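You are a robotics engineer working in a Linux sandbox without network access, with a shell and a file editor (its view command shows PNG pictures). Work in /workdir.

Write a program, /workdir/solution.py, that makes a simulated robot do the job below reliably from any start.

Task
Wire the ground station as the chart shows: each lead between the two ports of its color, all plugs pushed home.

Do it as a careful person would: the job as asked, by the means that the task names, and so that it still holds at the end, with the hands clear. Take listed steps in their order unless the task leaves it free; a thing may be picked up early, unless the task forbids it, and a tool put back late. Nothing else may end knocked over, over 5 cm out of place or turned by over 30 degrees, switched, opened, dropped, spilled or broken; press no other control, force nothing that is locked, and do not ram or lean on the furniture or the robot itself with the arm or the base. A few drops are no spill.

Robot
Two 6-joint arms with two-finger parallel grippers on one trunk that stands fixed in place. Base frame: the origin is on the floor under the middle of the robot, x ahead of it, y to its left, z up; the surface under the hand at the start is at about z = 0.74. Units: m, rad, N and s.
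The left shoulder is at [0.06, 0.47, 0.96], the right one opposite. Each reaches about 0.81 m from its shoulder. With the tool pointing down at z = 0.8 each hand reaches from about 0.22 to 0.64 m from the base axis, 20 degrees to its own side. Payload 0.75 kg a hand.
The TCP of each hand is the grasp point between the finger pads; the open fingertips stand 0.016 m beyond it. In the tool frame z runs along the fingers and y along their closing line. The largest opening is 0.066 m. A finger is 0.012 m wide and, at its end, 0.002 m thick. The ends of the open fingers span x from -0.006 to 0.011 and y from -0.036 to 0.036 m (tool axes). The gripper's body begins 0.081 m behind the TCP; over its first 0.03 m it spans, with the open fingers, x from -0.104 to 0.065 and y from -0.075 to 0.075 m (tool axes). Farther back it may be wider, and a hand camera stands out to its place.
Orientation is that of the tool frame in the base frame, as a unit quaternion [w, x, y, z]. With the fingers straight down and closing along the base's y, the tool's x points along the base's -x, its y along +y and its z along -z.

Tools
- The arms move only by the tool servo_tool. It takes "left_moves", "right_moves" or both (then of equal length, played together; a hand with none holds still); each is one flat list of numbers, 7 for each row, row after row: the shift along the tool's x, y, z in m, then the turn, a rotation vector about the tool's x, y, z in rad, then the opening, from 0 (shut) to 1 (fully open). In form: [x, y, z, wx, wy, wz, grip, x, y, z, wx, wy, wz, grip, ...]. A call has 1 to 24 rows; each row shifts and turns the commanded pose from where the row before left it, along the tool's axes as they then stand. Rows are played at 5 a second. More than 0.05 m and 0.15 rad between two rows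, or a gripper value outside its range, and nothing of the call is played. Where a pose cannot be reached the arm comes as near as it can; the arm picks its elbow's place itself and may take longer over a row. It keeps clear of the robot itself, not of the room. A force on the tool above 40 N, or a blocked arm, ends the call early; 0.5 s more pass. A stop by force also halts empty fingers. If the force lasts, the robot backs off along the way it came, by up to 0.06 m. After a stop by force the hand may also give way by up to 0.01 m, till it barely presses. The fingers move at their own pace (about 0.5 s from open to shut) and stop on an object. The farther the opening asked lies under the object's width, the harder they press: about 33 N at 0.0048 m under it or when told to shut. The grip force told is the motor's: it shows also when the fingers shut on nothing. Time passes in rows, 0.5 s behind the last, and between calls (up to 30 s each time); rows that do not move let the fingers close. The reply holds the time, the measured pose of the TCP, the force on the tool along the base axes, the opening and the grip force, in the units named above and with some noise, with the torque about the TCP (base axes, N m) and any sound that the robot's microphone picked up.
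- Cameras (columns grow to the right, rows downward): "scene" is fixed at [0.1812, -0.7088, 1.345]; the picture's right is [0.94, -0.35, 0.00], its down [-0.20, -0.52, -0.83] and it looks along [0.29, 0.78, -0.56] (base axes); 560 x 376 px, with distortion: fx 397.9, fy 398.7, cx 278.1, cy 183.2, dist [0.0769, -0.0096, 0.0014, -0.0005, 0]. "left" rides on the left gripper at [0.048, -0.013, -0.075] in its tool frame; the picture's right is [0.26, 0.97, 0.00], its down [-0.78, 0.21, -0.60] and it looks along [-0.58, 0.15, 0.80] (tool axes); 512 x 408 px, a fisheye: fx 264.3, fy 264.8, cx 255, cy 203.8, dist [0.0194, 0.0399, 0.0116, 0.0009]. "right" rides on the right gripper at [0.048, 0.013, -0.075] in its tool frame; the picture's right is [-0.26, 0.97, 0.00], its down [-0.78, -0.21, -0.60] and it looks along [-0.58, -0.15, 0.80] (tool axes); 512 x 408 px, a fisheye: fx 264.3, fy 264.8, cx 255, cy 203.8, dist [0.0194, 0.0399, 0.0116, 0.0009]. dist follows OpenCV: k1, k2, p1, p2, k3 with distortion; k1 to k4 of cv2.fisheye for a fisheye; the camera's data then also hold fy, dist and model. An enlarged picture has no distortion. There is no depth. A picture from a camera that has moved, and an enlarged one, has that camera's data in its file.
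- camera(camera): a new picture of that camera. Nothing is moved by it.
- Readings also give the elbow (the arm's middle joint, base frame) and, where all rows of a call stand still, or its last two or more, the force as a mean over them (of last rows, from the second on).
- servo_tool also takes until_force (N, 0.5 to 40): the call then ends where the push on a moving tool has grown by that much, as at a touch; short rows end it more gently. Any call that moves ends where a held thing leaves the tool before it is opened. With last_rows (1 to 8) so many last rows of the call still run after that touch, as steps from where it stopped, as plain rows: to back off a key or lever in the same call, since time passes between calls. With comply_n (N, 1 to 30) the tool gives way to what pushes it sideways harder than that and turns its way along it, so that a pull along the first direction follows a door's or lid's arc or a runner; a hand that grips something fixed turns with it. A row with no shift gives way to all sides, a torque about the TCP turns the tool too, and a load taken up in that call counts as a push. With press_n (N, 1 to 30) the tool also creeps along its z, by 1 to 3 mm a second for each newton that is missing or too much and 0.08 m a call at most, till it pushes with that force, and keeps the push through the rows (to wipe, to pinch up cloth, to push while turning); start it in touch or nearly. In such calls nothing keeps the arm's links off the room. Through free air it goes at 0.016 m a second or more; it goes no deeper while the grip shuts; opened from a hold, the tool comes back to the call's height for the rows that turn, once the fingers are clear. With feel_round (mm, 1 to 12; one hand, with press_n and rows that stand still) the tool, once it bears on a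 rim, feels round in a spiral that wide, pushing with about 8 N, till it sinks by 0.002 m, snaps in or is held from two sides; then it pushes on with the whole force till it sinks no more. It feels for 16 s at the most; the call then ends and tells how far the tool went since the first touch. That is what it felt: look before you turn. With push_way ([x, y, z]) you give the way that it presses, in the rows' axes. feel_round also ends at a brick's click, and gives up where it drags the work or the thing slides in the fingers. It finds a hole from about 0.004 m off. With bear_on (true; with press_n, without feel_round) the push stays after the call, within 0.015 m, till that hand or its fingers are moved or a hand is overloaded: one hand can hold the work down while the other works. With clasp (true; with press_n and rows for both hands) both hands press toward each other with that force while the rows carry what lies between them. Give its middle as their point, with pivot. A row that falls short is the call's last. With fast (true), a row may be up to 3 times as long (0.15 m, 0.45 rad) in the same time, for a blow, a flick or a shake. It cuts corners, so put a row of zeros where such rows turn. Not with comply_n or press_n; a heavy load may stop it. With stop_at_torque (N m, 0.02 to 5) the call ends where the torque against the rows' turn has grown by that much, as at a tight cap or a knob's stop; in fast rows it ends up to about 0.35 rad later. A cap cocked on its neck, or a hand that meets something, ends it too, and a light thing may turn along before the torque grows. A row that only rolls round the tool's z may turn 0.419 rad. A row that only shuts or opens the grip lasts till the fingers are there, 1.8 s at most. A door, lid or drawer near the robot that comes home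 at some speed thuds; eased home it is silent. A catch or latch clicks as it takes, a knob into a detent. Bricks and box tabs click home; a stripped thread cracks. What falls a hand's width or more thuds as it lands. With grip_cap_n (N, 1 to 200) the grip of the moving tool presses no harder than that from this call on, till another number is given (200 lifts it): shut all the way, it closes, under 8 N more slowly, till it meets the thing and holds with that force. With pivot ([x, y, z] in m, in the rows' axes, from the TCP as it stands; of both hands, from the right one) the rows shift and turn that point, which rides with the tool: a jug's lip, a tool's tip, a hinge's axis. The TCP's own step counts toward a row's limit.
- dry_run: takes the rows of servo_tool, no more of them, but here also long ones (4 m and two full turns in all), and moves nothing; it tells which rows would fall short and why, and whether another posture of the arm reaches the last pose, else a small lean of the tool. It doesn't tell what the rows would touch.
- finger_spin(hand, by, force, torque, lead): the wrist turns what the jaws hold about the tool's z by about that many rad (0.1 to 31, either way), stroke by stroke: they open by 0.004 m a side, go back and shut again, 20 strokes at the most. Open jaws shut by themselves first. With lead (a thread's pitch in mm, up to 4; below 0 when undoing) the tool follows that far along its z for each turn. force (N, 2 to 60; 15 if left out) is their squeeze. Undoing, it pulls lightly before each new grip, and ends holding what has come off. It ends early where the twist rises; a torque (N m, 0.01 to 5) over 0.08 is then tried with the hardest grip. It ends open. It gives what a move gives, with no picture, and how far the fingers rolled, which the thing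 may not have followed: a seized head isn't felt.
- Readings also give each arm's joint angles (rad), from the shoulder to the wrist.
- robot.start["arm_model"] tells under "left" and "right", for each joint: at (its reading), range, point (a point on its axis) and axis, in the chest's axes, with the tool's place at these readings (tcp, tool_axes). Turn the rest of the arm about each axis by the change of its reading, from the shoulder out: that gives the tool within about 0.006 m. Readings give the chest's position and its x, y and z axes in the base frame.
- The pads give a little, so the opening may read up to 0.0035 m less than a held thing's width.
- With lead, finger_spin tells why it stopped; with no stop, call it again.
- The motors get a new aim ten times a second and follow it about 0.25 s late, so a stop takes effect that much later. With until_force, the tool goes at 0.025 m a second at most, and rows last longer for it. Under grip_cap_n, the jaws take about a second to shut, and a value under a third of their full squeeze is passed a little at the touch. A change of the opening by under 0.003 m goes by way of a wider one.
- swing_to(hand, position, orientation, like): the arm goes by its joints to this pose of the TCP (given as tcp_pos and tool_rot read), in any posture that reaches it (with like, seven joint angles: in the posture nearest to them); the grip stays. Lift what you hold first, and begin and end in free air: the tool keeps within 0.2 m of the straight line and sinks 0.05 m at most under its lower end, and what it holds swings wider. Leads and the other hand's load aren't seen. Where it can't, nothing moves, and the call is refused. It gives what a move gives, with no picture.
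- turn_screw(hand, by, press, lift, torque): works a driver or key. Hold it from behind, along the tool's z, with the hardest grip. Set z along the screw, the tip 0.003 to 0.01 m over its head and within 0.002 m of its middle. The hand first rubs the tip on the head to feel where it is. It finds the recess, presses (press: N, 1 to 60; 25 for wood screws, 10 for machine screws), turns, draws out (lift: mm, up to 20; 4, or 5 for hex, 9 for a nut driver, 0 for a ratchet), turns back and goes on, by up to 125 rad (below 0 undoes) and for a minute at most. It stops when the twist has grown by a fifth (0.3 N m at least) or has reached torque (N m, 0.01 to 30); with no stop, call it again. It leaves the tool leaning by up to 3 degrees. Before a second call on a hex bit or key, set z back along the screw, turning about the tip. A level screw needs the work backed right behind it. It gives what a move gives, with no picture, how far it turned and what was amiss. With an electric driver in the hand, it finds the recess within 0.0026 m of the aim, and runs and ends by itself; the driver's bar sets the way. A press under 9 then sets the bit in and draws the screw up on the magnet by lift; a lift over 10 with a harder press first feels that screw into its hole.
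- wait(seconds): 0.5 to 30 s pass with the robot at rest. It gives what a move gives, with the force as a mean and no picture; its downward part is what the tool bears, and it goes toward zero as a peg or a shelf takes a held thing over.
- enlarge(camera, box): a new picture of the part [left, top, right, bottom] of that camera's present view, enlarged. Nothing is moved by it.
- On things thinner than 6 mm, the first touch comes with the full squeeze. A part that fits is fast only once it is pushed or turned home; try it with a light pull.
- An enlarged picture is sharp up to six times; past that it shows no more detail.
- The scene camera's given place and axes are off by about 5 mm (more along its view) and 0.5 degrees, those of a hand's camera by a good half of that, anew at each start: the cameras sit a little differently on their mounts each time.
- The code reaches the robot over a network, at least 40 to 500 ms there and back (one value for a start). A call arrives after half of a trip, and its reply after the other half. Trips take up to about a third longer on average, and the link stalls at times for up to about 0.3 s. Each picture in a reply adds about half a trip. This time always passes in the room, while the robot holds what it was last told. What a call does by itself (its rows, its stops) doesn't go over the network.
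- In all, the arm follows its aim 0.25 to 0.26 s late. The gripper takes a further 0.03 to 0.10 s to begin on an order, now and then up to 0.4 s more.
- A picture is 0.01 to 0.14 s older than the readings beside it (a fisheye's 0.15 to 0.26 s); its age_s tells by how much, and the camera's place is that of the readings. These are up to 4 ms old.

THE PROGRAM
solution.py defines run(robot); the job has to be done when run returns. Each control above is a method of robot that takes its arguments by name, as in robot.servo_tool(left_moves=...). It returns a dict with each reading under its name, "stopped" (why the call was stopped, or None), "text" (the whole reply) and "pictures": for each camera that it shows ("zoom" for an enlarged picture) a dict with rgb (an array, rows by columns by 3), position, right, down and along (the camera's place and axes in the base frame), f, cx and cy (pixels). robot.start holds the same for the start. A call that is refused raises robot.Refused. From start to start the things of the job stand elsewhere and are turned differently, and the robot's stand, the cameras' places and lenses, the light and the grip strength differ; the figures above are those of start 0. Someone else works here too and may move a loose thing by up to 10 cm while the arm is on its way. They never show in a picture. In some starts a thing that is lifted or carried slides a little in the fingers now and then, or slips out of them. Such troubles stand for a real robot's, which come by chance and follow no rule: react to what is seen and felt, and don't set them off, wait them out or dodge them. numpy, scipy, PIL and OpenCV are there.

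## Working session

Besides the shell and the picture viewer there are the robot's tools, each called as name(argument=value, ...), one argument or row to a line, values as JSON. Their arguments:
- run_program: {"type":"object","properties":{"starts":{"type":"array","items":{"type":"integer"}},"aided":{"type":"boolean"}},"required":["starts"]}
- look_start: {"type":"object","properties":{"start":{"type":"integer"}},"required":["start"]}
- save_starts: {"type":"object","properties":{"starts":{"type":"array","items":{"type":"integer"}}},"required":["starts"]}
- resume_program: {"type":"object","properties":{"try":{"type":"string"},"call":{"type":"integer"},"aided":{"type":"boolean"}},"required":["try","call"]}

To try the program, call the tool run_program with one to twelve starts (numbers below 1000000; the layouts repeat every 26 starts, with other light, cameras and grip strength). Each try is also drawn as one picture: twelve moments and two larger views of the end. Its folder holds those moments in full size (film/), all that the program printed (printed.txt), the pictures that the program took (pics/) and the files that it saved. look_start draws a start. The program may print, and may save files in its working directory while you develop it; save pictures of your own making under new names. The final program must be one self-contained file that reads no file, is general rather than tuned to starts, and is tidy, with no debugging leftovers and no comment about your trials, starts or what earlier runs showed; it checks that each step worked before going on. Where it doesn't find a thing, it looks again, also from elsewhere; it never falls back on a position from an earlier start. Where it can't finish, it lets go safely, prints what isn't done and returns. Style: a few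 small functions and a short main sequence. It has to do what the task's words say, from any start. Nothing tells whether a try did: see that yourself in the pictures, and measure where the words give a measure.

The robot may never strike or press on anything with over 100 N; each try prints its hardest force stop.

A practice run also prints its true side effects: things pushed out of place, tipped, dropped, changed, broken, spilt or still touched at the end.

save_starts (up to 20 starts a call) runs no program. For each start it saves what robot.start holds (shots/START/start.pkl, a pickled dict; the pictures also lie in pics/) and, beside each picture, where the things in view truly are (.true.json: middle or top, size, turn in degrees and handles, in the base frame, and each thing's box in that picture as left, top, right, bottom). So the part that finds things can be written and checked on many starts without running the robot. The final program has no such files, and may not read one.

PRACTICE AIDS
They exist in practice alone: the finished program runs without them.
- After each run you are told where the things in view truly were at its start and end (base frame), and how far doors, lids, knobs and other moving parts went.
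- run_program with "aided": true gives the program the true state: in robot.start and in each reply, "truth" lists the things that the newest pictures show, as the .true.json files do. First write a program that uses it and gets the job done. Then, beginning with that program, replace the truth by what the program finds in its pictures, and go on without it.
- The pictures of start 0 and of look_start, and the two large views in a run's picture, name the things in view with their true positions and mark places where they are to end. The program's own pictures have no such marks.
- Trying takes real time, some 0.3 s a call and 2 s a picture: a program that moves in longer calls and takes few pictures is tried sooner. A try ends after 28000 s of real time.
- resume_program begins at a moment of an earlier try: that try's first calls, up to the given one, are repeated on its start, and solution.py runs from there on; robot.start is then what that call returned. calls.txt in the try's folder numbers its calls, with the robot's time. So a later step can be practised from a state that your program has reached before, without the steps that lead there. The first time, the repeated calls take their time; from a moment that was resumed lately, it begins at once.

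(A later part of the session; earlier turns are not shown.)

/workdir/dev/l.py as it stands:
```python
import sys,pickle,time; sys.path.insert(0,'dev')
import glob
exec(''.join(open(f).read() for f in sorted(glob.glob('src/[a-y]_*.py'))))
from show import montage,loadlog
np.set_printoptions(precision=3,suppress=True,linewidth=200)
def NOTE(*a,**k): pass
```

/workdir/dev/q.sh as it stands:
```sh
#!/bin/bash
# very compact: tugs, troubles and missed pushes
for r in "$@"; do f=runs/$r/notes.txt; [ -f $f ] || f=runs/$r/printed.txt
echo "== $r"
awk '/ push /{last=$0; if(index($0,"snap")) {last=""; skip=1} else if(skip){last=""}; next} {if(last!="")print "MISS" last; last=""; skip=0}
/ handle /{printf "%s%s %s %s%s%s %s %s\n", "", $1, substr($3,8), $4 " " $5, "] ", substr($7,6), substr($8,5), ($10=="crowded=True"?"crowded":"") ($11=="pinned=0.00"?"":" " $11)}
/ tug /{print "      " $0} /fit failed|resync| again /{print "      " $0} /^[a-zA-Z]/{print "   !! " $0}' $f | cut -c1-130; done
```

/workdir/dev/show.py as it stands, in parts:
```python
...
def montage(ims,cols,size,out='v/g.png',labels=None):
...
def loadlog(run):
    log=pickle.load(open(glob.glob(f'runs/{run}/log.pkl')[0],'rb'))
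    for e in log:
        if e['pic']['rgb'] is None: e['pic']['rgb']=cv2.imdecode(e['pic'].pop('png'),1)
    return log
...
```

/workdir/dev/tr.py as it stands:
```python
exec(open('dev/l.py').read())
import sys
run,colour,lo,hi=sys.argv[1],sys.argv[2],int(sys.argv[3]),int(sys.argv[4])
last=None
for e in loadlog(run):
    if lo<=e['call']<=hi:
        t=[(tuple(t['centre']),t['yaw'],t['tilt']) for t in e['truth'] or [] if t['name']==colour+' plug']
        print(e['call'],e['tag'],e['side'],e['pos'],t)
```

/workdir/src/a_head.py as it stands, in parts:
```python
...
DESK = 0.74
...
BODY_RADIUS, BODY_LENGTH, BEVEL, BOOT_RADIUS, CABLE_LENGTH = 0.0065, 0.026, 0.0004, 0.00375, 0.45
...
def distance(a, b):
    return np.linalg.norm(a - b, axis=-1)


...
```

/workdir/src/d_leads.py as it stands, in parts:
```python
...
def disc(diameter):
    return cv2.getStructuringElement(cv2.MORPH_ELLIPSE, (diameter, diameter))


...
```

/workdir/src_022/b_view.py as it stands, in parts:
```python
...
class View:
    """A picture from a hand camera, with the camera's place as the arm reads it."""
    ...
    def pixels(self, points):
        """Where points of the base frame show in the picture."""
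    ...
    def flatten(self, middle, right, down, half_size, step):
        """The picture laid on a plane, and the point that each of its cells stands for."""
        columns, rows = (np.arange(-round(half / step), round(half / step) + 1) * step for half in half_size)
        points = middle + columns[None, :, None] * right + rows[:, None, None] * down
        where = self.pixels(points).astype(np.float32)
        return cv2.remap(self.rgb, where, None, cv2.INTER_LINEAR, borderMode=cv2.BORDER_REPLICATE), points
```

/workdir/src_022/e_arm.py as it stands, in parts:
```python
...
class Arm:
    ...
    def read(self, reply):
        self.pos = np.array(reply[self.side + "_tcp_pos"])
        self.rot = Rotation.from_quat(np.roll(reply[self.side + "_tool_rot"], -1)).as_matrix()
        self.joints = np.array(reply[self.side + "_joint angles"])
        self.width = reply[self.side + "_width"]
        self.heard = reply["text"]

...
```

run_program(
  starts=[45,48,49,35,38,25,26,31,34,39,74,62],
  aided=true,
)

```text
start 45: the program ran to its end; ended at 1307 s after 1340 calls; force stops 0; side effects: none; picture: runs/024_start45/film.png
truly, at the start (base frame, m): red lead middle [0.452, 0.066, 0.743]; red plug middle [0.418, 0.311, 0.746], turned -172.0 degrees; red plug middle [0.487, -0.179, 0.746], turned -172.0 degrees; blue lead middle [0.325, 0.032, 0.743]; blue plug middle [0.295, 0.274, 0.746], turned -170.0 degrees; blue plug middle [0.332, -0.212, 0.746], turned -175.0 degrees; yellow lead middle [0.384, 0.081, 0.743]; yellow plug middle [0.336, 0.326, 0.746], turned -169.0 degrees; yellow plug middle [0.43, -0.165, 0.746], turned -169.0 degrees; green lead middle [0.331, 0.008, 0.744]; green plug middle [0.261, 0.244, 0.746], turned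 -169.0 degrees; green plug middle [0.378, -0.232, 0.746], turned 179.0 degrees
truly, at the end (base frame, m): red lead middle [0.394, 0.177, 0.758]; red plug middle [0.517, 0.27, 0.78], turned 90.0 degrees; red plug middle [0.517, 0.115, 0.78], turned -92.0 degrees; blue lead middle [0.405, -0.076, 0.759]; blue plug middle [0.517, 0.055, 0.78], turned 89.0 degrees; blue plug middle [0.517, -0.21, 0.78], turned -91.0 degrees; yellow lead middle [0.399, 0.09, 0.759]; yellow plug middle [0.519, 0.21, 0.78], turned 90.0 degrees; green lead middle [0.394, -0.186, 0.756]; green plug middle [0.519, -0.1, 0.78], turned 87.0 degrees; green plug middle [0.519, -0.27, 0.78], turned -89.0 degrees; blue stick end middle [0.395, 0.415, 0.759], turned -90.0 degrees; peg block middle [0.42, 0.415, 0.747], turned -90.0 degrees; blue stick end middle [0.445, 0.415, 0.759], turned -90.0 degrees; stick gimbal middle [0.38, 0.485, 0.762], turned -90.0 degrees; stick gimbal middle [0.465, 0.485, 0.762], turned -90.0 degrees
All eight plugs are home.

start 48: the program ran to its end; ended at 2047 s after 1659 calls; force stops 0; side effects: none; picture: runs/024_start48/film.png
truly, at the start (base frame, m): red lead middle [0.426, -0.017, 0.744]; red plug middle [0.488, 0.221, 0.746], turned 168.0 degrees; red plug middle [0.381, -0.257, 0.746], turned 175.0 degrees; blue lead middle [0.35, 0.108, 0.743]; blue plug middle [0.301, 0.349, 0.746], turned -172.0 degrees; blue plug middle [0.389, -0.134, 0.746], turned -174.0 degrees; yellow lead middle [0.437, 0.013, 0.743]; yellow plug middle [0.439, 0.262, 0.746], turned 177.0 degrees; yellow plug middle [0.443, -0.233, 0.746], turned 178.0 degrees; green lead middle [0.331, 0.175, 0.743]; green plug middle [0.331, 0.423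, 0.746], turned -178.0 degrees; green plug middle [0.344, -0.073, 0.746], turned -172.0 degrees; blue stick end middle [0.395, 0.465, 0.759], turned -90.0 degrees; blue stick end middle [0.445, 0.465, 0.759], turned -90.0 degrees; peg block middle [0.42, 0.465, 0.747], turned -90.0 degrees; stick gimbal middle [0.38, 0.535, 0.762], turned -90.0 degrees
truly, at the end (base frame, m): red lead middle [0.458, 0.155, 0.776]; red plug middle [0.517, 0.319, 0.78], turned 91.0 degrees; red plug middle [0.517, 0.165, 0.78], turned -88.0 degrees; blue lead middle [0.416, -0.012, 0.757]; blue plug middle [0.517, 0.105, 0.78], turned 90.0 degrees; blue plug middle [0.517, -0.16, 0.78], turned -90.0 degrees; yellow lead middle [0.399, 0.131, 0.756]; yellow plug middle [0.519, 0.26, 0.78], turned 91.0 degrees; yellow plug middle [0.519, 0.01, 0.78], turned -85.0 degrees; green lead middle [0.433, -0.073, 0.763]; green plug middle [0.519, -0.049, 0.78], turned 88.0 degrees; green plug middle [0.519, -0.22, 0.78], turned -90.0 degrees; blue stick end middle [0.395, 0.465, 0.759], turned -90.0 degrees; peg block middle [0.42, 0.465, 0.747], turned -90.0 degrees; stick gimbal middle [0.38, 0.535, 0.762], turned -90.0 degrees; stick gimbal middle [0.465, 0.535, 0.762], turned -90.0 degrees
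All eight plugs are home.

start 49: the program ran to its end; ended at 1378 s after 1390 calls; force stops 0; side effects: gs green lead a on the floor; picture: runs/024_start49/film.png
truly, at the start (base frame, m): red lead middle [0.371, 0.013, 0.743]; red plug middle [0.389, 0.26, 0.746], turned 176.0 degrees; red plug middle [0.353, -0.234, 0.746], turned 176.0 degrees; blue lead middle [0.41, 0.064, 0.743]; blue plug middle [0.425, 0.311, 0.746], turned 177.0 degrees; blue plug middle [0.398, -0.183, 0.746], turned 177.0 degrees; yellow lead middle [0.47, -0.028, 0.743]; yellow plug middle [0.444, 0.22, 0.746], turned -174.0 degrees; yellow plug middle [0.494, -0.277, 0.746], turned -174.0 degrees; green lead middle [0.309, 0.071, 0.743]; green plug middle [0.352, 0.318, 0.746], turned 170.0 degrees; green plug middle [0.265, -0.175, 0.746], turned 170.0 degrees; blue stick end middle [0.395, 0.415, 0.759], turned -90.0 degrees; blue stick end middle [0.445, 0.415, 0.759], turned -90.0 degrees; peg block middle [0.42, 0.415, 0.747], turned -90.0 degrees; wiring chart middle [0.697, 0.064, 0.923], turned -83.0 degrees
truly, at the end (base frame, m): red lead middle [0.393, 0.179, 0.757]; red plug middle [0.517, 0.27, 0.78], turned 94.0 degrees; red plug middle [0.517, 0.115, 0.78], turned -87.0 degrees; blue lead middle [0.412, -0.058, 0.76]; blue plug middle [0.517, 0.055, 0.78], turned 94.0 degrees; blue plug middle [0.517, -0.21, 0.78], turned -92.0 degrees; yellow lead middle [0.406, 0.07, 0.757]; yellow plug middle [0.519, 0.21, 0.78], turned -90.0 degrees; yellow plug middle [0.519, -0.04, 0.78], turned 91.0 degrees; green lead middle [0.232, -0.088, 0.052]; green plug middle [0.126, -0.093, 0.053], turned 108.0 degrees; green plug middle [0.219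, 0.076, 0.054], turned 57.0 degrees; blue stick end middle [0.395, 0.415, 0.759], turned -90.0 degrees; peg block middle [0.42, 0.415, 0.747], turned -90.0 degrees; blue stick end middle [0.445, 0.415, 0.759], turned -90.0 degrees; stick gimbal middle [0.38, 0.485, 0.762], turned -90.0 degrees
Not pushed home: RECORDER OUT, MONITOR AV

start 35: the program ran to its end; ended at 1086 s after 1085 calls; force stops 0; side effects: none; picture: runs/024_start35/film.png
truly, at the start (base frame, m): red lead middle [0.403, 0.082, 0.744]; red plug middle [0.364, 0.327, 0.746], turned -173.0 degrees; red plug middle [0.468, -0.157, 0.746], turned -161.0 degrees; blue lead middle [0.258, 0.094, 0.743]; blue plug middle [0.236, 0.34, 0.746], turned -178.0 degrees; blue plug middle [0.281, -0.152, 0.746], turned -178.0 degrees; yellow lead middle [0.443, 0.028, 0.743]; yellow plug middle [0.49, 0.273, 0.746], turned 171.0 degrees; yellow plug middle [0.395, -0.218, 0.746], turned 175.0 degrees; green lead middle [0.248, 0.01, 0.744]; green plug middle [0.284, 0.254, 0.746], turned 166.0 degrees; green plug middle [0.251, -0.237, 0.746], turned -175.0 degrees; blue stick end middle [0.395, 0.415, 0.759], turned -90.0 degrees; blue stick end middle [0.445, 0.415, 0.759], turned -90.0 degrees; peg block middle [0.42, 0.415, 0.747], turned -90.0 degrees; stick gimbal middle [0.38, 0.485, 0.762], turned -90.0 degrees
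truly, at the end (base frame, m): red lead middle [0.391, 0.196, 0.762]; red plug middle [0.517, 0.271, 0.78], turned -93.0 degrees; red plug middle [0.517, 0.115, 0.78], turned 90.0 degrees; blue lead middle [0.417, -0.104, 0.758]; blue plug middle [0.517, 0.055, 0.78], turned 91.0 degrees; blue plug middle [0.517, -0.21, 0.78], turned -92.0 degrees; yellow lead middle [0.401, 0.086, 0.755]; yellow plug middle [0.519, 0.21, 0.78], turned 91.0 degrees; yellow plug middle [0.519, -0.04, 0.78], turned -91.0 degrees; green lead middle [0.41, -0.174, 0.757]; green plug middle [0.519, -0.1, 0.78], turned 86.0 degrees; green plug middle [0.519, -0.27, 0.78], turned -90.0 degrees; blue stick end middle [0.395, 0.415, 0.759], turned -90.0 degrees; peg block middle [0.42, 0.415, 0.747], turned -90.0 degrees; blue stick end middle [0.445, 0.415, 0.759], turned -90.0 degrees; stick gimbal middle [0.38, 0.485, 0.762], turned -90.0 degrees
All eight plugs are home.

start 38: the program ran to its end; ended at 1063 s after 1014 calls; force stops 0; side effects: none; picture: runs/024_start38/film.png
truly, at the start (base frame, m): red lead middle [0.433, 0.111, 0.743]; red plug middle [0.374, 0.352, 0.746], turned -172.0 degrees; red plug middle [0.507, -0.127, 0.746], turned -165.0 degrees; blue lead middle [0.386, -0.001, 0.743]; blue plug middle [0.46, 0.219, 0.746], turned 136.0 degrees; blue plug middle [0.36, -0.244, 0.746], turned 166.0 degrees; yellow lead middle [0.429, 0.023, 0.743]; yellow plug middle [0.405, 0.27, 0.746], turned 167.0 degrees; yellow plug middle [0.465, -0.224, 0.746], turned -173.0 degrees; green lead middle [0.315, -0.009, 0.743]; green plug middle [0.343, 0.24, 0.746], turned 174.0 degrees; green plug middle [0.287, -0.257, 0.746], turned 174.0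 degrees; blue stick end middle [0.395, 0.415, 0.759], turned -90.0 degrees; blue stick end middle [0.445, 0.415, 0.759], turned -90.0 degrees; peg block middle [0.42, 0.415, 0.747], turned -90.0 degrees; wiring chart middle [0.727, 0.095, 0.923], turned -91.0 degrees
truly, at the end (base frame, m): red lead middle [0.409, 0.145, 0.759]; red plug middle [0.517, 0.27, 0.78], turned 85.0 degrees; red plug middle [0.517, 0.115, 0.78], turned -90.0 degrees; blue lead middle [0.405, -0.076, 0.757]; blue plug middle [0.517, 0.055, 0.78], turned 89.0 degrees; blue plug middle [0.517, -0.21, 0.78], turned -92.0 degrees; yellow lead middle [0.42, 0.085, 0.76]; yellow plug middle [0.519, 0.21, 0.78], turned -90.0 degrees; yellow plug middle [0.519, -0.04, 0.78], turned -93.0 degrees; green lead middle [0.392, -0.183, 0.759]; green plug middle [0.519, -0.1, 0.78], turned 87.0 degrees; green plug middle [0.519, -0.27, 0.78], turned -91.0 degrees; blue stick end middle [0.395, 0.415, 0.759], turned -90.0 degrees; peg block middle [0.42, 0.415, 0.747], turned -90.0 degrees; blue stick end middle [0.445, 0.415, 0.759], turned -90.0 degrees; stick gimbal middle [0.38, 0.485, 0.762], turned -90.0 degrees
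All eight plugs are home.

start 25: the program ran to its end; ended at 1536 s after 1215 calls; force stops 0; side effects: none; picture: runs/024_start25/film.png
truly, at the start (base frame, m): red lead middle [0.35, 0.121, 0.743]; red plug middle [0.308, 0.365, 0.746], turned -169.0 degrees; red plug middle [0.398, -0.12, 0.746], turned -174.0 degrees; blue lead middle [0.379, 0.131, 0.744]; blue plug middle [0.44, 0.371, 0.746], turned 168.0 degrees; blue plug middle [0.333, -0.11, 0.746], turned 175.0 degrees; yellow lead middle [0.396, 0.006, 0.743]; yellow plug middle [0.456, 0.246, 0.746], turned 169.0 degrees; yellow plug middle [0.366, -0.239, 0.746], turned -174.0 degrees; green lead middle [0.237, 0.007, 0.743]; green plug middle [0.242, 0.257, 0.746], turned 179.0 degrees; green plug middle [0.233, -0.243, 0.746], turned 179.0 degrees; blue stick end middle [0.395, 0.465, 0.759], turned -90.0 degrees; blue stick end middle [0.445, 0.465, 0.759], turned -90.0 degrees; peg block middle [0.42, 0.465, 0.747], turned -90.0 degrees; wiring chart middle [0.714, 0.087, 0.923], turned -102.0 degrees
truly, at the end (base frame, m): red lead middle [0.45, 0.24, 0.761]; red plug middle [0.516, 0.32, 0.781], turned 82.0 degrees; red plug middle [0.516, 0.165, 0.78], turned -92.0 degrees; blue lead middle [0.431, 0.018, 0.757]; blue plug middle [0.517, 0.106, 0.78], turned 89.0 degrees; blue plug middle [0.517, -0.16, 0.78], turned -91.0 degrees; yellow lead middle [0.414, 0.109, 0.757]; yellow plug middle [0.519, 0.26, 0.78], turned 93.0 degrees; yellow plug middle [0.519, 0.01, 0.78], turned -88.0 degrees; green lead middle [0.392, -0.132, 0.759]; green plug middle [0.519, -0.05, 0.78], turned 87.0 degrees; green plug middle [0.519, -0.22, 0.78], turned -89.0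 degrees; blue stick end middle [0.395, 0.465, 0.759], turned -90.0 degrees; peg block middle [0.42, 0.465, 0.747], turned -90.0 degrees; blue stick end middle [0.445, 0.465, 0.759], turned -90.0 degrees; stick gimbal middle [0.38, 0.535, 0.762], turned -90.0 degrees
All eight plugs are home.

start 26: the program ran to its end; ended at 1057 s after 1073 calls; force stops 0; side effects: none; picture: runs/024_start26/film.png
truly, at the start (base frame, m): red lead middle [0.43, 0.129, 0.744]; red plug middle [0.488, 0.363, 0.746], turned 177.0 degrees; red plug middle [0.369, -0.104, 0.746], turned 178.0 degrees; blue lead middle [0.315, -0.03, 0.743]; blue plug middle [0.33, 0.217, 0.746], turned 177.0 degrees; blue plug middle [0.303, -0.277, 0.746], turned 177.0 degrees; yellow lead middle [0.439, -0.002, 0.743]; yellow plug middle [0.417, 0.247, 0.746], turned -179.0 degrees; yellow plug middle [0.458, -0.251, 0.746], turned -176.0 degrees; green lead middle [0.284, 0.059, 0.743]; green plug middle [0.311, 0.308, 0.746], turned 174.0 degrees; green plug middle [0.256, -0.189, 0.746], turned 174.0 degrees; blue stick end middle [0.395, 0.415, 0.759], turned -90.0 degrees; blue stick end middle [0.445, 0.415, 0.759], turned -90.0 degrees; peg block middle [0.42, 0.415, 0.747], turned -90.0 degrees; wiring chart middle [0.706, 0.129, 0.923], turned -89.0 degrees
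truly, at the end (base frame, m): red lead middle [0.402, 0.159, 0.759]; red plug middle [0.517, 0.27, 0.78], turned 93.0 degrees; red plug middle [0.517, 0.115, 0.78], turned -92.0 degrees; blue lead middle [0.405, -0.075, 0.758]; blue plug middle [0.517, 0.055, 0.78], turned 90.0 degrees; blue plug middle [0.517, -0.21, 0.78], turned -90.0 degrees; yellow lead middle [0.399, 0.091, 0.758]; yellow plug middle [0.519, 0.21, 0.78], turned 90.0 degrees; yellow plug middle [0.519, -0.04, 0.78], turned -89.0 degrees; green lead middle [0.392, -0.184, 0.759]; green plug middle [0.519, -0.1, 0.78], turned 89.0 degrees; green plug middle [0.519, -0.27, 0.78], turned -90.0 degrees; blue stick end middle [0.395, 0.415, 0.759], turned -90.0 degrees; peg block middle [0.42, 0.415, 0.747], turned -90.0 degrees; blue stick end middle [0.445, 0.415, 0.759], turned -90.0 degrees; stick gimbal middle [0.38, 0.485, 0.762], turned -90.0 degrees
All eight plugs are home.

start 31: the program ran to its end; ended at 1388 s after 1046 calls; force stops 0; side effects: none; picture: runs/024_start31/film.png
truly, at the start (base frame, m): red lead middle [0.445, 0.067, 0.743]; red plug middle [0.423, 0.313, 0.746], turned -173.0 degrees; red plug middle [0.496, -0.173, 0.746], turned -167.0 degrees; blue lead middle [0.331, 0.064, 0.743]; blue plug middle [0.339, 0.312, 0.746], turned 178.0 degrees; blue plug middle [0.324, -0.183, 0.746], turned 178.0 degrees; yellow lead middle [0.463, -0.036, 0.744]; yellow plug middle [0.515, 0.209, 0.746], turned 168.0 degrees; yellow plug middle [0.394, -0.276, 0.746], turned 162.0 degrees; green lead middle [0.276, 0.1, 0.743]; green plug middle [0.275, 0.35, 0.746], turned -180.0 degrees; green plug middle [0.278, -0.15, 0.746], turned -180.0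 degrees; wiring chart middle [0.707, -0.012, 0.923], turned -100.0 degrees
truly, at the end (base frame, m): red lead middle [0.393, 0.179, 0.761]; red plug middle [0.517, 0.27, 0.78], turned 90.0 degrees; red plug middle [0.517, 0.115, 0.78], turned -89.0 degrees; blue lead middle [0.405, -0.076, 0.756]; blue plug middle [0.516, 0.055, 0.779], turned 94.0 degrees; blue plug middle [0.517, -0.21, 0.78], turned -89.0 degrees; yellow lead middle [0.41, 0.063, 0.758]; yellow plug middle [0.519, 0.21, 0.78], turned -89.0 degrees; yellow plug middle [0.519, -0.04, 0.78], turned 92.0 degrees; green lead middle [0.392, -0.184, 0.758]; green plug middle [0.519, -0.1, 0.78], turned 90.0 degrees; green plug middle [0.519, -0.27, 0.78], turned -89.0 degrees; blue stick end middle [0.395, 0.415, 0.759], turned -90.0 degrees; peg block middle [0.42, 0.415, 0.747], turned -90.0 degrees; blue stick end middle [0.445, 0.415, 0.759], turned -90.0 degrees; stick gimbal middle [0.38, 0.485, 0.762], turned -90.0 degrees
All eight plugs are home.

start 34: the program ran to its end; ended at 944 s after 862 calls; force stops 0; side effects: none; picture: runs/024_start34/film.png
truly, at the start (base frame, m): red lead middle [0.318, 0.124, 0.743]; red plug middle [0.296, 0.371, 0.746], turned -174.0 degrees; red plug middle [0.348, -0.122, 0.746], turned -172.0 degrees; blue lead middle [0.326, 0.0, 0.744]; blue plug middle [0.333, 0.246, 0.746], turned 174.0 degrees; blue plug middle [0.324, -0.248, 0.746], turned -179.0 degrees; yellow lead middle [0.422, -0.04, 0.743]; yellow plug middle [0.39, 0.208, 0.746], turned -173.0 degrees; yellow plug middle [0.451, -0.288, 0.746], turned -173.0 degrees; green lead middle [0.248, -0.062, 0.743]; green plug middle [0.245, 0.188, 0.746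], turned -179.0 degrees; green plug middle [0.251, -0.312, 0.746], turned -179.0 degrees; blue stick end middle [0.395, 0.415, 0.759], turned -90.0 degrees; blue stick end middle [0.445, 0.415, 0.759], turned -90.0 degrees; peg block middle [0.42, 0.415, 0.747], turned -90.0 degrees; stick gimbal middle [0.38, 0.485, 0.762], turned -90.0 degrees
truly, at the end (base frame, m): red lead middle [0.405, 0.152, 0.761]; red plug middle [0.517, 0.27, 0.78], turned 87.0 degrees; red plug middle [0.517, 0.115, 0.78], turned -90.0 degrees; blue lead middle [0.412, -0.052, 0.761]; blue plug middle [0.517, 0.055, 0.78], turned 89.0 degrees; blue plug middle [0.517, -0.21, 0.78], turned -90.0 degrees; yellow lead middle [0.399, 0.082, 0.758]; yellow plug middle [0.519, 0.21, 0.78], turned 90.0 degrees; yellow plug middle [0.519, -0.04, 0.78], turned -89.0 degrees; green lead middle [0.392, -0.184, 0.759]; green plug middle [0.519, -0.1, 0.78], turned 89.0 degrees; green plug middle [0.519, -0.27, 0.78], turned -89.0 degrees; blue stick end middle [0.395, 0.415, 0.759], turned -90.0 degrees; peg block middle [0.42, 0.415, 0.747], turned -90.0 degrees; blue stick end middle [0.445, 0.415, 0.759], turned -90.0 degrees; stick gimbal middle [0.38, 0.485, 0.762], turned -90.0 degrees
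All eight plugs are home.

start 39: the program ran to its end; ended at 806 s after 840 calls; force stops 0; side effects: none; picture: runs/024_start39/film.png
truly, at the start (base frame, m): red lead middle [0.349, 0.025, 0.743]; red plug middle [0.317, 0.27, 0.746], turned -173.0 degrees; red plug middle [0.381, -0.219, 0.746], turned -175.0 degrees; blue lead middle [0.36, 0.045, 0.744]; blue plug middle [0.424, 0.284, 0.746], turned 169.0 degrees; blue plug middle [0.313, -0.194, 0.746], turned 178.0 degrees; yellow lead middle [0.41, -0.093, 0.743]; yellow plug middle [0.411, 0.157, 0.746], turned 176.0 degrees; yellow plug middle [0.419, -0.343, 0.746], turned -178.0 degrees; green lead middle [0.273, -0.076, 0.743]; green plug middle [0.241, 0.172, 0.746], turned -173.0 degrees; green plug middle [0.304, -0.324, 0.746], turned -173.0 degrees; blue stick end middle [0.395, 0.365, 0.759], turned -90.0 degrees; blue stick end middle [0.445, 0.365, 0.759], turned -90.0 degrees; peg block middle [0.42, 0.365, 0.747], turned -90.0 degrees; stick gimbal middle [0.38, 0.435, 0.762], turned -90.0 degrees
truly, at the end (base frame, m): red lead middle [0.396, 0.121, 0.758]; red plug middle [0.517, 0.22, 0.78], turned 86.0 degrees; red plug middle [0.517, 0.065, 0.78], turned -90.0 degrees; blue lead middle [0.425, -0.086, 0.766]; blue plug middle [0.517, 0.006, 0.78], turned 89.0 degrees; blue plug middle [0.517, -0.26, 0.78], turned -92.0 degrees; yellow lead middle [0.399, 0.032, 0.759]; yellow plug middle [0.519, 0.16, 0.78], turned 90.0 degrees; yellow plug middle [0.519, -0.09, 0.78], turned -89.0 degrees; green lead middle [0.392, -0.234, 0.759]; green plug middle [0.519, -0.15, 0.78], turned 89.0 degrees; green plug middle [0.519, -0.32, 0.78], turned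 -90.0 degrees; blue stick end middle [0.395, 0.365, 0.759], turned -90.0 degrees; peg block middle [0.42, 0.365, 0.747], turned -90.0 degrees; blue stick end middle [0.445, 0.365, 0.759], turned -90.0 degrees; stick gimbal middle [0.38, 0.435, 0.762], turned -90.0 degrees
All eight plugs are home.

start 74: the program ran to its end; ended at 1989 s after 2071 calls; force stops 0; side effects: none; picture: runs/024_start74/film.png
truly, at the start (base frame, m): red lead middle [0.426, -0.017, 0.744]; red plug middle [0.487, 0.221, 0.746], turned 168.0 degrees; red plug middle [0.381, -0.257, 0.746], turned 175.0 degrees; blue lead middle [0.35, 0.109, 0.743]; blue plug middle [0.301, 0.349, 0.746], turned -172.0 degrees; blue plug middle [0.389, -0.134, 0.746], turned -174.0 degrees; yellow lead middle [0.437, 0.014, 0.743]; yellow plug middle [0.439, 0.262, 0.746], turned 177.0 degrees; yellow plug middle [0.443, -0.233, 0.746], turned 178.0 degrees; green lead middle [0.331, 0.175, 0.743]; green plug middle [0.33, 0.423, 0.746], turned -178.0 degrees; green plug middle [0.344, -0.073, 0.746], turned -172.0 degrees; blue stick end middle [0.395, 0.465, 0.759], turned -90.0 degrees; blue stick end middle [0.445, 0.465, 0.759], turned -90.0 degrees; peg block middle [0.42, 0.465, 0.747], turned -90.0 degrees; stick gimbal middle [0.38, 0.535, 0.762], turned -90.0 degrees
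truly, at the end (base frame, m): red lead middle [0.458, 0.114, 0.775]; red plug middle [0.515, 0.319, 0.78], turned 97.0 degrees; red plug middle [0.424, 0.026, 0.75], turned -150.0 degrees; blue lead middle [0.404, -0.021, 0.756]; blue plug middle [0.517, 0.105, 0.78], turned 91.0 degrees; blue plug middle [0.517, -0.16, 0.78], turned -90.0 degrees; yellow lead middle [0.403, 0.123, 0.755]; yellow plug middle [0.519, 0.26, 0.78], turned 88.0 degrees; yellow plug middle [0.519, 0.01, 0.78], turned -85.0 degrees; green lead middle [0.393, -0.115, 0.757]; green plug middle [0.519, -0.049, 0.78], turned 90.0 degrees; green plug middle [0.519, -0.22, 0.78], turned -89.0 degrees; blue stick end middle [0.395, 0.465, 0.759], turned -90.0 degrees; peg block middle [0.42, 0.465, 0.747], turned -90.0 degrees; blue stick end middle [0.445, 0.465, 0.759], turned -90.0 degrees; stick gimbal middle [0.38, 0.535, 0.762], turned -90.0 degrees
Not pushed home: POWER A

start 62: the program ran to its end; ended at 998 s after 953 calls; force stops 0; side effects: none; picture: runs/024_start62/film.png
truly, at the start (base frame, m): red lead middle [0.493, 0.016, 0.743]; red plug middle [0.522, 0.262, 0.746], turned 173.0 degrees; red plug middle [0.464, -0.23, 0.746], turned 173.0 degrees; blue lead middle [0.385, 0.132, 0.743]; blue plug middle [0.439, 0.373, 0.746], turned 168.0 degrees; blue plug middle [0.333, -0.111, 0.746], turned 168.0 degrees; yellow lead middle [0.389, 0.112, 0.744]; yellow plug middle [0.348, 0.358, 0.746], turned -171.0 degrees; yellow plug middle [0.427, -0.135, 0.746], turned -171.0 degrees; green lead middle [0.247, 0.003, 0.743]; green plug middle [0.249, 0.253, 0.746], turned 180.0 degrees; green plug middle [0.245, -0.247, 0.746], turned 180.0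 degrees; wiring chart middle [0.73, 0.095, 0.923], turned -97.0 degrees
truly, at the end (base frame, m): red lead middle [0.414, 0.19, 0.762]; red plug middle [0.517, 0.32, 0.78], turned 91.0 degrees; red plug middle [0.517, 0.165, 0.78], turned -92.0 degrees; blue lead middle [0.417, 0.008, 0.761]; blue plug middle [0.517, 0.105, 0.78], turned 88.0 degrees; yellow lead middle [0.402, 0.145, 0.759]; yellow plug middle [0.519, 0.26, 0.78], turned 89.0 degrees; yellow plug middle [0.519, 0.01, 0.78], turned -89.0 degrees; green lead middle [0.392, -0.134, 0.759]; green plug middle [0.519, -0.05, 0.78], turned 85.0 degrees; green plug middle [0.519, -0.22, 0.78], turned -89.0 degrees; blue stick end middle [0.395, 0.465, 0.759], turned -90.0 degrees; peg block middle [0.42, 0.465, 0.747], turned -90.0 degrees; blue stick end middle [0.445, 0.465, 0.759], turned -90.0 degrees; stick gimbal middle [0.38, 0.535, 0.762], turned -90.0 degrees; stick gimbal middle [0.465, 0.535, 0.762], turned -90.0 degrees
All eight plugs are home.
```

```bash
cd /workdir; dev/q.sh 024_start49 024_start74 024_start48 024_start45 024_start25 | uniq -f3 | cut -c1-120
```

```text
== 024_start49
101 yellow at=[0.474 -0.267] RECORDERIN None 
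       101 tug arm=right at=[0.465 -0.222 0.746] angles=[-59.4 0.0 30.0] end=[0.380 -0.240 0.747]
158 yellow at=[0.464 -0.300] RECORDERIN right 
   !! from close by, the yellow plug did not lie to hand
192 yellow at=[0.464 -0.300] RECORDERIN right 
   !! from close by, the yellow plug did not lie to hand
226 yellow at=[0.464 -0.301] RECORDERIN right 
       226 tug arm=right at=[0.431 -0.267 0.746] angles=[-46.9 0.0 30.0] end=[0.380 -0.240 0.747]
278 yellow at=[0.419 -0.276] RECORDERIN right 
357 blue at=[0.394 0.309] POWERB left 
438 yellow at=[0.401 0.177] RECEIVERAV left 
517 blue at=[0.382 -0.192] MONITORDC right 
593 red at=[0.365 0.257] RECEIVERDC left 
675 red at=[0.332 -0.132] POWERA left 
759 green at=[0.250 -0.161] MONITORAV None 
       759 tug arm=right at=[0.258 -0.115 0.746] angles=[-93.4 0.0 30.0] end=[0.260 -0.040 0.746]
847 green at=[0.324 0.314] RECORDEROUT None 
       847 tug arm=right at=[0.274 -0.063 0.746] angles=[90.7 0.0 30.0] end=[0.260 -0.320 0.746]
   !! the right arm did not get through: out of reach
937 green at=[0.204 -0.200] MONITORAV None 
       937 tug arm=right at=[0.235 -0.164 0.746] angles=[-146.4 0.0 30.0] end=[0.260 -0.120 0.746]
   !! the right arm did not get through: out of reach
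1002 green at=[0.319 0.243] RECORDEROUT None  pinned=0.15
      1002 tug arm=left at=[0.305 0.051 0.746] angles=[-83.8 0.0 30.0] end=[0.300 -0.160 0.746]
   !! Not pushed home: RECORDER OUT, MONITOR AV
== 024_start74
101 red at=[0.484 0.211] RECEIVERDC None 
       101 tug arm=left at=[0.466 0.166 0.746] angles=[70.5 0.0 30.0] end=[0.380 0.240 0.747]
155 red at=[0.404 0.287] RECEIVERDC left 
232 yellow at=[0.446 -0.229] RECORDERIN right 
311 yellow at=[0.456 0.310] RECEIVERAV None crowded
431 yellow at=[0.456 0.311] RECEIVERAV None crowded
511 red at=[0.406 -0.090] POWERA left 
591 blue at=[0.388 -0.122] MONITORDC right 
677 yellow at=[0.447 0.306] RECEIVERAV None crowded
       677 tug arm=left at=[0.409 0.280 0.746] angles=[40.7 0.0 30.0] end=[0.340 0.320 0.746]
756 green at=[0.349 -0.070] MONITORAV right 
851 green at=[0.331 0.213] RECORDEROUT left crowded pinned=0.06
       851 tug arm=left at=[0.364 0.095 0.746] angles=[-75.8 0.0 30.0] end=[0.340 -0.120 0.746]
   !! the green lead did not lie to hand where it had been seen
913 green at=[0.331 0.213] RECORDEROUT left crowded pinned=0.06
       913 tug arm=right at=[0.390 0.032 0.746] angles=[103.8 -0.0 30.0] end=[0.260 -0.160 0.746]
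   !! the green lead did not lie to hand where it had been seen
975 green at=[0.331 0.213] RECORDEROUT left crowded pinned=0.06
       975 tug arm=right at=[0.400 0.001 0.746] angles=[119.4 0.0 30.0] end=[0.300 -0.200 0.746]
   !! the green lead did not lie to hand where it had been seen
1040 green at=[0.332 0.213] RECORDEROUT left crowded pinned=0.06
      1040 tug arm=left at=[0.364 0.096 0.746] angles=[-76.0 0.0 30.0] end=[0.420 -0.000 0.746]
   !! the green lead did not lie to hand where it had been seen
1102 green at=[0.332 0.213] RECORDEROUT left crowded pinned=0.06
1192 yellow at=[0.411 0.183] RECEIVERAV left 
1274 blue at=[0.313 0.239] POWERB left 
      1342   fit failed q=0.50
1404 red at=[0.432 0.017] POWERA None crowded
      1418   fit failed q=0.50
1480 red at=[0.433 0.018] POWERA None crowded
      1494   fit failed q=0.50
1556 red at=[0.433 0.019] POWERA None crowded
      1556 tug arm=left at=[0.469 0.165 0.746] angles=[60.3 0.0 30.0] end=[0.420 0.280 0.747]
   !! from close by, the cable did not lie to hand
      1583   fit failed q=0.50
1645 red at=[0.433 0.020] POWERA None crowded
      1645 tug arm=left at=[0.468 0.167 0.746] angles=[70.0 0.0 30.0] end=[0.420 0.280 0.747]
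   !! the fingers missed the red lead
      1687   fit failed q=0.50
1749 red at=[0.432 0.022] POWERA None crowded
      1749 tug arm=left at=[0.468 0.164 0.746] angles=[68.3 0.0 30.0] end=[0.420 0.280 0.747]
   !! the fingers missed the red lead
      1789   fit failed q=0.50
      1851 resync off=[-1.6 25.0 5.0]
1851 red at=[0.431 0.023] POWERA None crowded
      1851 tug arm=left at=[0.467 0.164 0.746] angles=[68.9 0.0 30.0] end=[0.420 0.280 0.747]
   !! from close by, the cable did not lie to hand
      1878   fit failed q=0.50
1940 red at=[0.431 0.025] POWERA None crowded
      1940 tug arm=left at=[0.466 0.163 0.746] angles=[67.6 0.0 30.0] end=[0.420 0.280 0.747]
   !! the fingers missed the red lead
      1981   fit failed q=0.50
   !! Not pushed home: POWER A
== 024_start48
101 red at=[0.484 0.210] RECEIVERDC None 
       101 tug arm=left at=[0.466 0.167 0.746] angles=[70.8 0.0 30.0] end=[0.380 0.240 0.747]
154 red at=[0.406 0.283] RECEIVERDC left 
231 yellow at=[0.447 -0.229] RECORDERIN right 
312 yellow at=[0.453 0.309] RECEIVERAV None crowded
392 red at=[0.409 -0.090] POWERA left 
   !! the red plug sits badly in the fingers
462 red at=[0.412 -0.070] POWERA left 
544 yellow at=[0.447 0.308] RECEIVERAV None crowded
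       544 tug arm=left at=[0.408 0.283 0.746] angles=[36.5 0.0 30.0] end=[0.340 0.320 0.746]
618 blue at=[0.391 -0.122] MONITORDC right 
697 yellow at=[0.403 0.328] RECEIVERAV left crowded
       697 tug arm=right at=[0.314 0.145 0.746] angles=[89.0 0.0 30.0] end=[0.340 0.040 0.747]
   !! the fingers missed the yellow lead
775 yellow at=[0.402 0.327] RECEIVERAV left crowded
859 green at=[0.350 -0.071] MONITORAV right 
   !! the green plug sits badly in the fingers
       895   fit failed q=0.50
952 red at=[0.512 0.225] RECEIVERDC None 
       952 tug arm=left at=[0.385 0.268 0.746] angles=[13.1 -0.0 30.0] end=[0.300 0.160 0.747]
   !! the fingers missed the red lead
       982   fit failed q=0.50
1039 red at=[0.501 0.229] RECEIVERDC None 
      1039 tug arm=left at=[0.364 0.268 0.746] angles=[-145.1 0.0 30.0] end=[0.300 0.080 0.747]
   !! from close by, the cable did not lie to hand
      1055   fit failed q=0.50
1112 red at=[0.502 0.228] RECEIVERDC None 
      1112 tug arm=left at=[0.403 0.277 0.746] angles=[10.1 0.0 30.0] end=[0.300 0.280 0.747]
   !! the fingers missed the red lead
      1145   fit failed q=0.50
1202 green at=[0.345 -0.067] MONITORAV right 
1283 blue at=[0.311 0.241] POWERB left 
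1365 red at=[0.500 0.223] RECEIVERDC None 
      1365 tug arm=left at=[0.361 0.222 0.746] angles=[-149.6 0.0 30.0] end=[0.260 0.240 0.747]
      1400   fit failed q=0.50
1467 green at=[0.339 0.185] RECORDEROUT left crowded pinned=0.06
1555 red at=[0.381 0.179] RECEIVERDC left crowded
   !! All eight plugs are home.
== 024_start45
108 red at=[0.487 -0.186] POWERA None 
       108 tug arm=right at=[0.472 -0.113 0.746] angles=[56.4 0.0 30.0] end=[0.300 0.040 0.747]
   !! the right arm did not get through: out of reach
395 red at=[0.397 -0.065] POWERA left crowded
       395 tug arm=left at=[0.423 0.173 0.746] angles=[86.5 0.0 30.0] end=[0.420 0.320 0.747]
447 red at=[0.486 0.430] RECEIVERDC None 
       447 tug arm=left at=[0.417 0.340 0.746] angles=[64.3 0.0 30.0] end=[0.340 0.240 0.747]
501 red at=[0.403 0.334] RECEIVERDC left 
578 red at=[0.411 -0.083] POWERA left crowded
658 yellow at=[0.430 -0.174] RECORDERIN right 
742 green at=[0.378 -0.222] MONITORAV right 
826 blue at=[0.336 -0.225] MONITORDC right 
908 yellow at=[0.331 0.360] RECEIVERAV left 
988 blue at=[0.310 0.192] POWERB left 
1070 green at=[0.320 0.083] RECORDEROUT right crowded
      1070 tug arm=right at=[0.333 -0.118 0.746] angles=[-84.9 0.0 30.0] end=[0.340 -0.200 0.746]
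1164 green at=[0.341 0.025] RECORDEROUT right crowded
      1164 tug arm=right at=[0.341 -0.022 0.746] angles=[104.6 0.0 30.0] end=[0.340 -0.080 0.746]
   !! the green lead did not lie to hand where it had been seen
1236 green at=[0.341 0.025] RECORDEROUT right crowded
   !! All eight plugs are home.
== 024_start25
101 yellow at=[0.447 0.253] RECEIVERAV left 
181 blue at=[0.437 0.380] POWERB left 
255 red at=[0.406 -0.133] POWERA None 
       255 tug arm=right at=[0.381 -0.001 0.746] angles=[117.9 0.0 30.0] end=[0.260 0.080 0.747]
   !! the fingers missed the red lead
318 red at=[0.406 -0.133] POWERA None 
       318 tug arm=left at=[0.349 0.179 0.746] angles=[-87.1 0.0 30.0] end=[0.420 0.240 0.747]
383 red at=[0.405 -0.083] POWERA left crowded
465 yellow at=[0.378 -0.175] RECORDERIN right 
550 blue at=[0.351 -0.163] MONITORDC right 
622 red at=[0.298 0.432] RECEIVERDC None 
       622 tug arm=left at=[0.344 0.420 0.746] angles=[128.1 0.0 30.0] end=[0.380 0.360 0.747]
705 red at=[0.341 0.392] RECEIVERDC None 
       705 tug arm=left at=[0.425 0.369 0.746] angles=[109.1 0.0 30.0] end=[0.420 0.240 0.746]
786 red at=[0.321 0.372] RECEIVERDC None 
       786 tug arm=left at=[0.364 0.356 0.746] angles=[134.6 0.0 30.0] end=[0.420 0.360 0.746]
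866 red at=[0.383 0.402] RECEIVERDC left 
942 green at=[0.237 -0.253] MONITORAV None 
       942 tug arm=right at=[0.240 -0.203 0.746] angles=[115.5 0.0 30.0] end=[0.300 -0.160 0.746]
1032 green at=[0.334 -0.209] MONITORAV right 
1111 green at=[0.248 0.168] RECORDEROUT right 
   !! All eight plugs are home.
```

```bash
cd /workdir; cat > dev/w1.py <<'E'
# one stitched top view of the desk per round: w1.py RUN lo hi [cols size]
exec(open('dev/l.py').read())
run,lo,hi=sys.argv[1],int(sys.argv[2]),int(sys.argv[3])
L=[e for e in loadlog(run) if e['tag']=='look_over']
import re,os
notes=open(f'runs/{run}/notes.txt').read().split('\n')
ims=[];labels=[]
for i in range(0,len(L)-5,6):
    G=L[i:i+6]; call=G[-1]['call']
    if not lo<=call<=hi: continue
    best=None
    for e in G:
        v=View(e['pic'],e['balance'],e['shift'])
        rgb,P=v.flatten(np.r_[0.355,0.05,DESK+BODY_RADIUS],-Y,-X,(0.46,0.205),0.001)
        w=v.pixels(P); ins=((w>2)&(w<np.array(v.rgb.shape[1::-1])-3)).all(2)
        dark=cv2.dilate(cv2.morphologyEx(np.uint8(rgb.max(2)<0.33),cv2.MORPH_OPEN,disc(15)),disc(15))
        cost=distance(P,v.place)+(~ins)*10+dark*1.0
        if best is None: best,img=cost,rgb*ins[...,None]
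        else: m=cost<best; img[m]=(rgb*ins[...,None])[m]; best=np.minimum(best,cost)
    img=(img*255).clip(0,255).astype(np.uint8).copy()
    px=lambda p:(int((0.05+0.46-p[1])*1000),int((0.355+0.205-p[0])*1000))
    lab=str(call)
    for l in notes:
        w=l.split()
        if w and w[0].isdigit() and call<=int(w[0])<=call+4:
            V=[np.array([float(x) for x in m.split()]) for m in re.findall(r'\[(.*?)\]',l)]
            if w[1]=='handle': cv2.circle(img,px(V[0]),20,(255,0,255),2); lab+=' '+w[6][5:]+' '+w[7][4:]
            if w[1]=='tug': cv2.arrowedLine(img,px(V[0]),px(V[2]),(0,255,255),2,tipLength=0.1); lab+=' tug '+w[2][4:]
    ims.append(img); labels.append(lab)
montage(ims,int(sys.argv[4]) if len(sys.argv)>4 else 3,int(sys.argv[5]) if len(sys.argv)>5 else 640,labels=labels)
E
python3 dev/w1.py 024_start49 740 1120 2 800; python3 dev/tr.py 024_start49 green 750 1100 | grep -v "\[\]$" | cut -c1-170 | awk 'NR%2==1'
```

```text
750 look_over right [ 0.291 -0.241  0.97 ] [((0.352, 0.318, 0.746), 170.0, 90), ((0.265, -0.175, 0.746), 170.0, 90)]
756 look_over right [ 0.31  -0.071  0.971] [((0.352, 0.318, 0.746), 170.0, 90), ((0.265, -0.175, 0.746), 170.0, 90)]
765 tug right [ 0.267 -0.104  0.783] [((0.352, 0.318, 0.746), 170.0, 90), ((0.265, -0.175, 0.746), 170.0, 90)]
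791 inspect left [0.498 0.276 0.825] [((0.352, 0.322, 0.746), 164.0, 90), ((0.231, -0.112, 0.746), 122.0, 90)]
801 inspect left [0.504 0.127 0.825] [((0.352, 0.322, 0.746), 164.0, 90), ((0.231, -0.112, 0.746), 122.0, 90)]
814 inspect right [ 0.499 -0.052  0.825] [((0.352, 0.322, 0.746), 164.0, 90), ((0.231, -0.112, 0.746), 122.0, 90)]
826 look_over left [0.287 0.259 0.973] [((0.352, 0.322, 0.746), 164.0, 90), ((0.231, -0.112, 0.746), 122.0, 90)]
832 look_over left [0.306 0.089 0.974] [((0.352, 0.322, 0.746), 164.0, 90), ((0.231, -0.112, 0.746), 122.0, 90)]
841 look_over right [ 0.351 -0.254  0.97 ] [((0.352, 0.322, 0.746), 164.0, 90), ((0.231, -0.112, 0.746), 122.0, 90)]
850 hover right [ 0.273 -0.118  0.849] [((0.352, 0.322, 0.746), 164.0, 90), ((0.231, -0.112, 0.746), 122.0, 90)]
856 tug right [ 0.289 -0.079  0.781] [((0.352, 0.322, 0.746), 164.0, 90), ((0.231, -0.112, 0.746), 122.0, 90)]
886 inspect left [0.501 0.216 0.825] [((0.346, 0.25, 0.746), 176.0, 90), ((0.215, -0.202, 0.746), 128.0, 90)]
896 inspect left [0.499 0.067 0.826] [((0.346, 0.25, 0.746), 176.0, 90), ((0.215, -0.202, 0.746), 128.0, 90)]
909 inspect right [ 0.49  -0.217  0.82 ] [((0.346, 0.25, 0.746), 176.0, 90), ((0.215, -0.202, 0.746), 128.0, 90)]
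919 look_over left [0.346 0.274 0.971] [((0.346, 0.25, 0.746), 176.0, 90), ((0.215, -0.202, 0.746), 128.0, 90)]
928 look_over right [ 0.287 -0.247  0.965] [((0.346, 0.25, 0.746), 176.0, 90), ((0.215, -0.202, 0.746), 128.0, 90)]
934 look_over right [ 0.307 -0.075  0.966] [((0.346, 0.25, 0.746), 176.0, 90), ((0.215, -0.202, 0.746), 128.0, 90)]
951 inspect left [0.496 0.219 0.828] [((0.346, 0.25, 0.746), 176.0, 90), ((0.215, -0.202, 0.746), 128.0, 90)]
961 inspect left [0.495 0.067 0.826] [((0.346, 0.25, 0.746), 176.0, 90), ((0.215, -0.202, 0.746), 128.0, 90)]
974 inspect right [ 0.495 -0.219  0.827] [((0.346, 0.25, 0.746), 176.0, 90), ((0.215, -0.202, 0.746), 128.0, 90)]
984 look_over left [0.345 0.274 0.973] [((0.346, 0.25, 0.746), 176.0, 90), ((0.215, -0.202, 0.746), 128.0, 90)]
993 look_over right [ 0.287 -0.241  0.969] [((0.346, 0.25, 0.746), 176.0, 90), ((0.215, -0.202, 0.746), 128.0, 90)]
999 look_over right [ 0.315 -0.073  0.969] [((0.346, 0.25, 0.746), 176.0, 90), ((0.215, -0.202, 0.746), 128.0, 90)]
1008 tug left [0.329 0.062 0.794] [((0.346, 0.25, 0.746), 176.0, 90), ((0.215, -0.202, 0.746), 128.0, 90)]
1034 inspect left [0.495 0.278 0.826] [((0.126, -0.096, 0.053), 107.0, 5), ((0.218, 0.075, 0.054), 58.0, 100)]
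1044 inspect left [0.502 0.129 0.825] [((0.125, -0.097, 0.053), 106.0, 1), ((0.218, 0.076, 0.054), 57.0, 100)]
1057 inspect right [ 0.504 -0.06   0.822] [((0.126, -0.096, 0.053), 106.0, 2), ((0.218, 0.076, 0.054), 57.0, 100)]
1069 look_over left [0.285 0.259 0.971] [((0.126, -0.097, 0.053), 106.0, 2), ((0.218, 0.076, 0.054), 57.0, 100)]
1075 look_over left [0.305 0.09  0.973] [((0.126, -0.096, 0.053), 106.0, 5), ((0.218, 0.076, 0.054), 57.0, 100)]
1084 look_over right [ 0.349 -0.256  0.97 ] [((0.218, 0.076, 0.054), 57.0, 100)]
1093 look_over left [0.305 0.198 0.972] [((0.218, 0.076, 0.054), 57.0, 100)]
1099 look_over left [0.327 0.028 0.973] [((0.218, 0.076, 0.054), 57.0, 100)]
```

View /workdir/v/g.png

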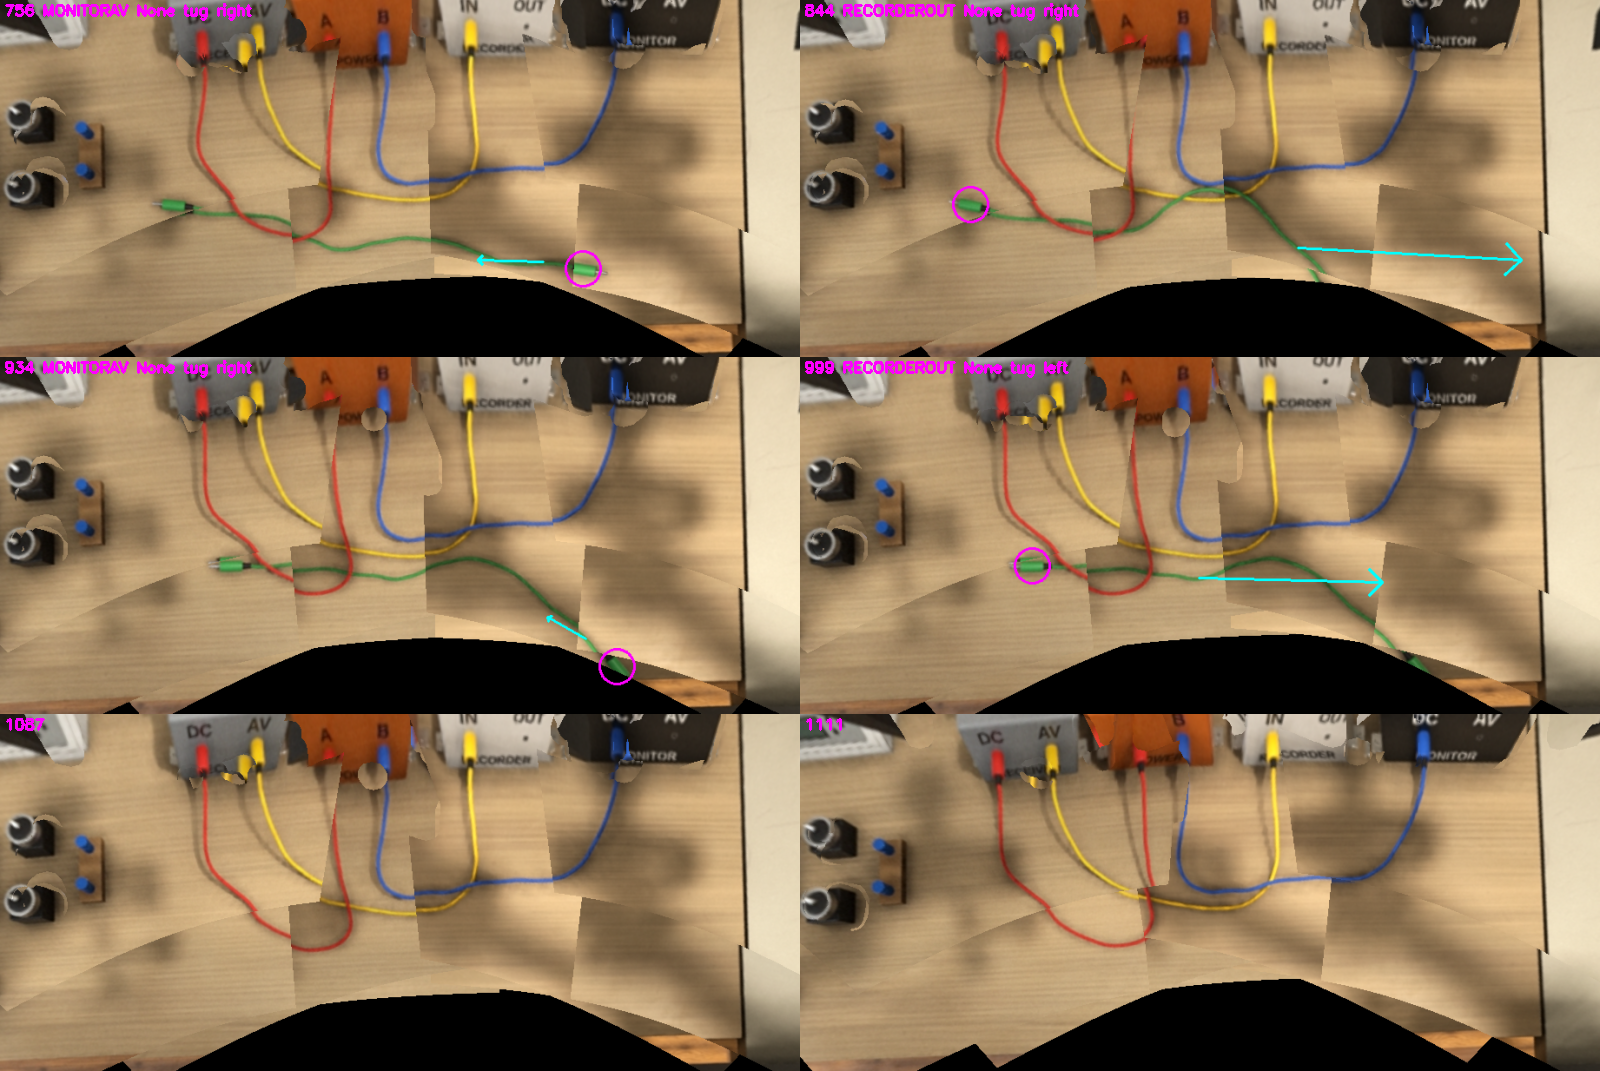

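```bash
cd /workdir; python3 dev/w1.py 024_start74 90 1410 3 660
```

```text
(no output)
```

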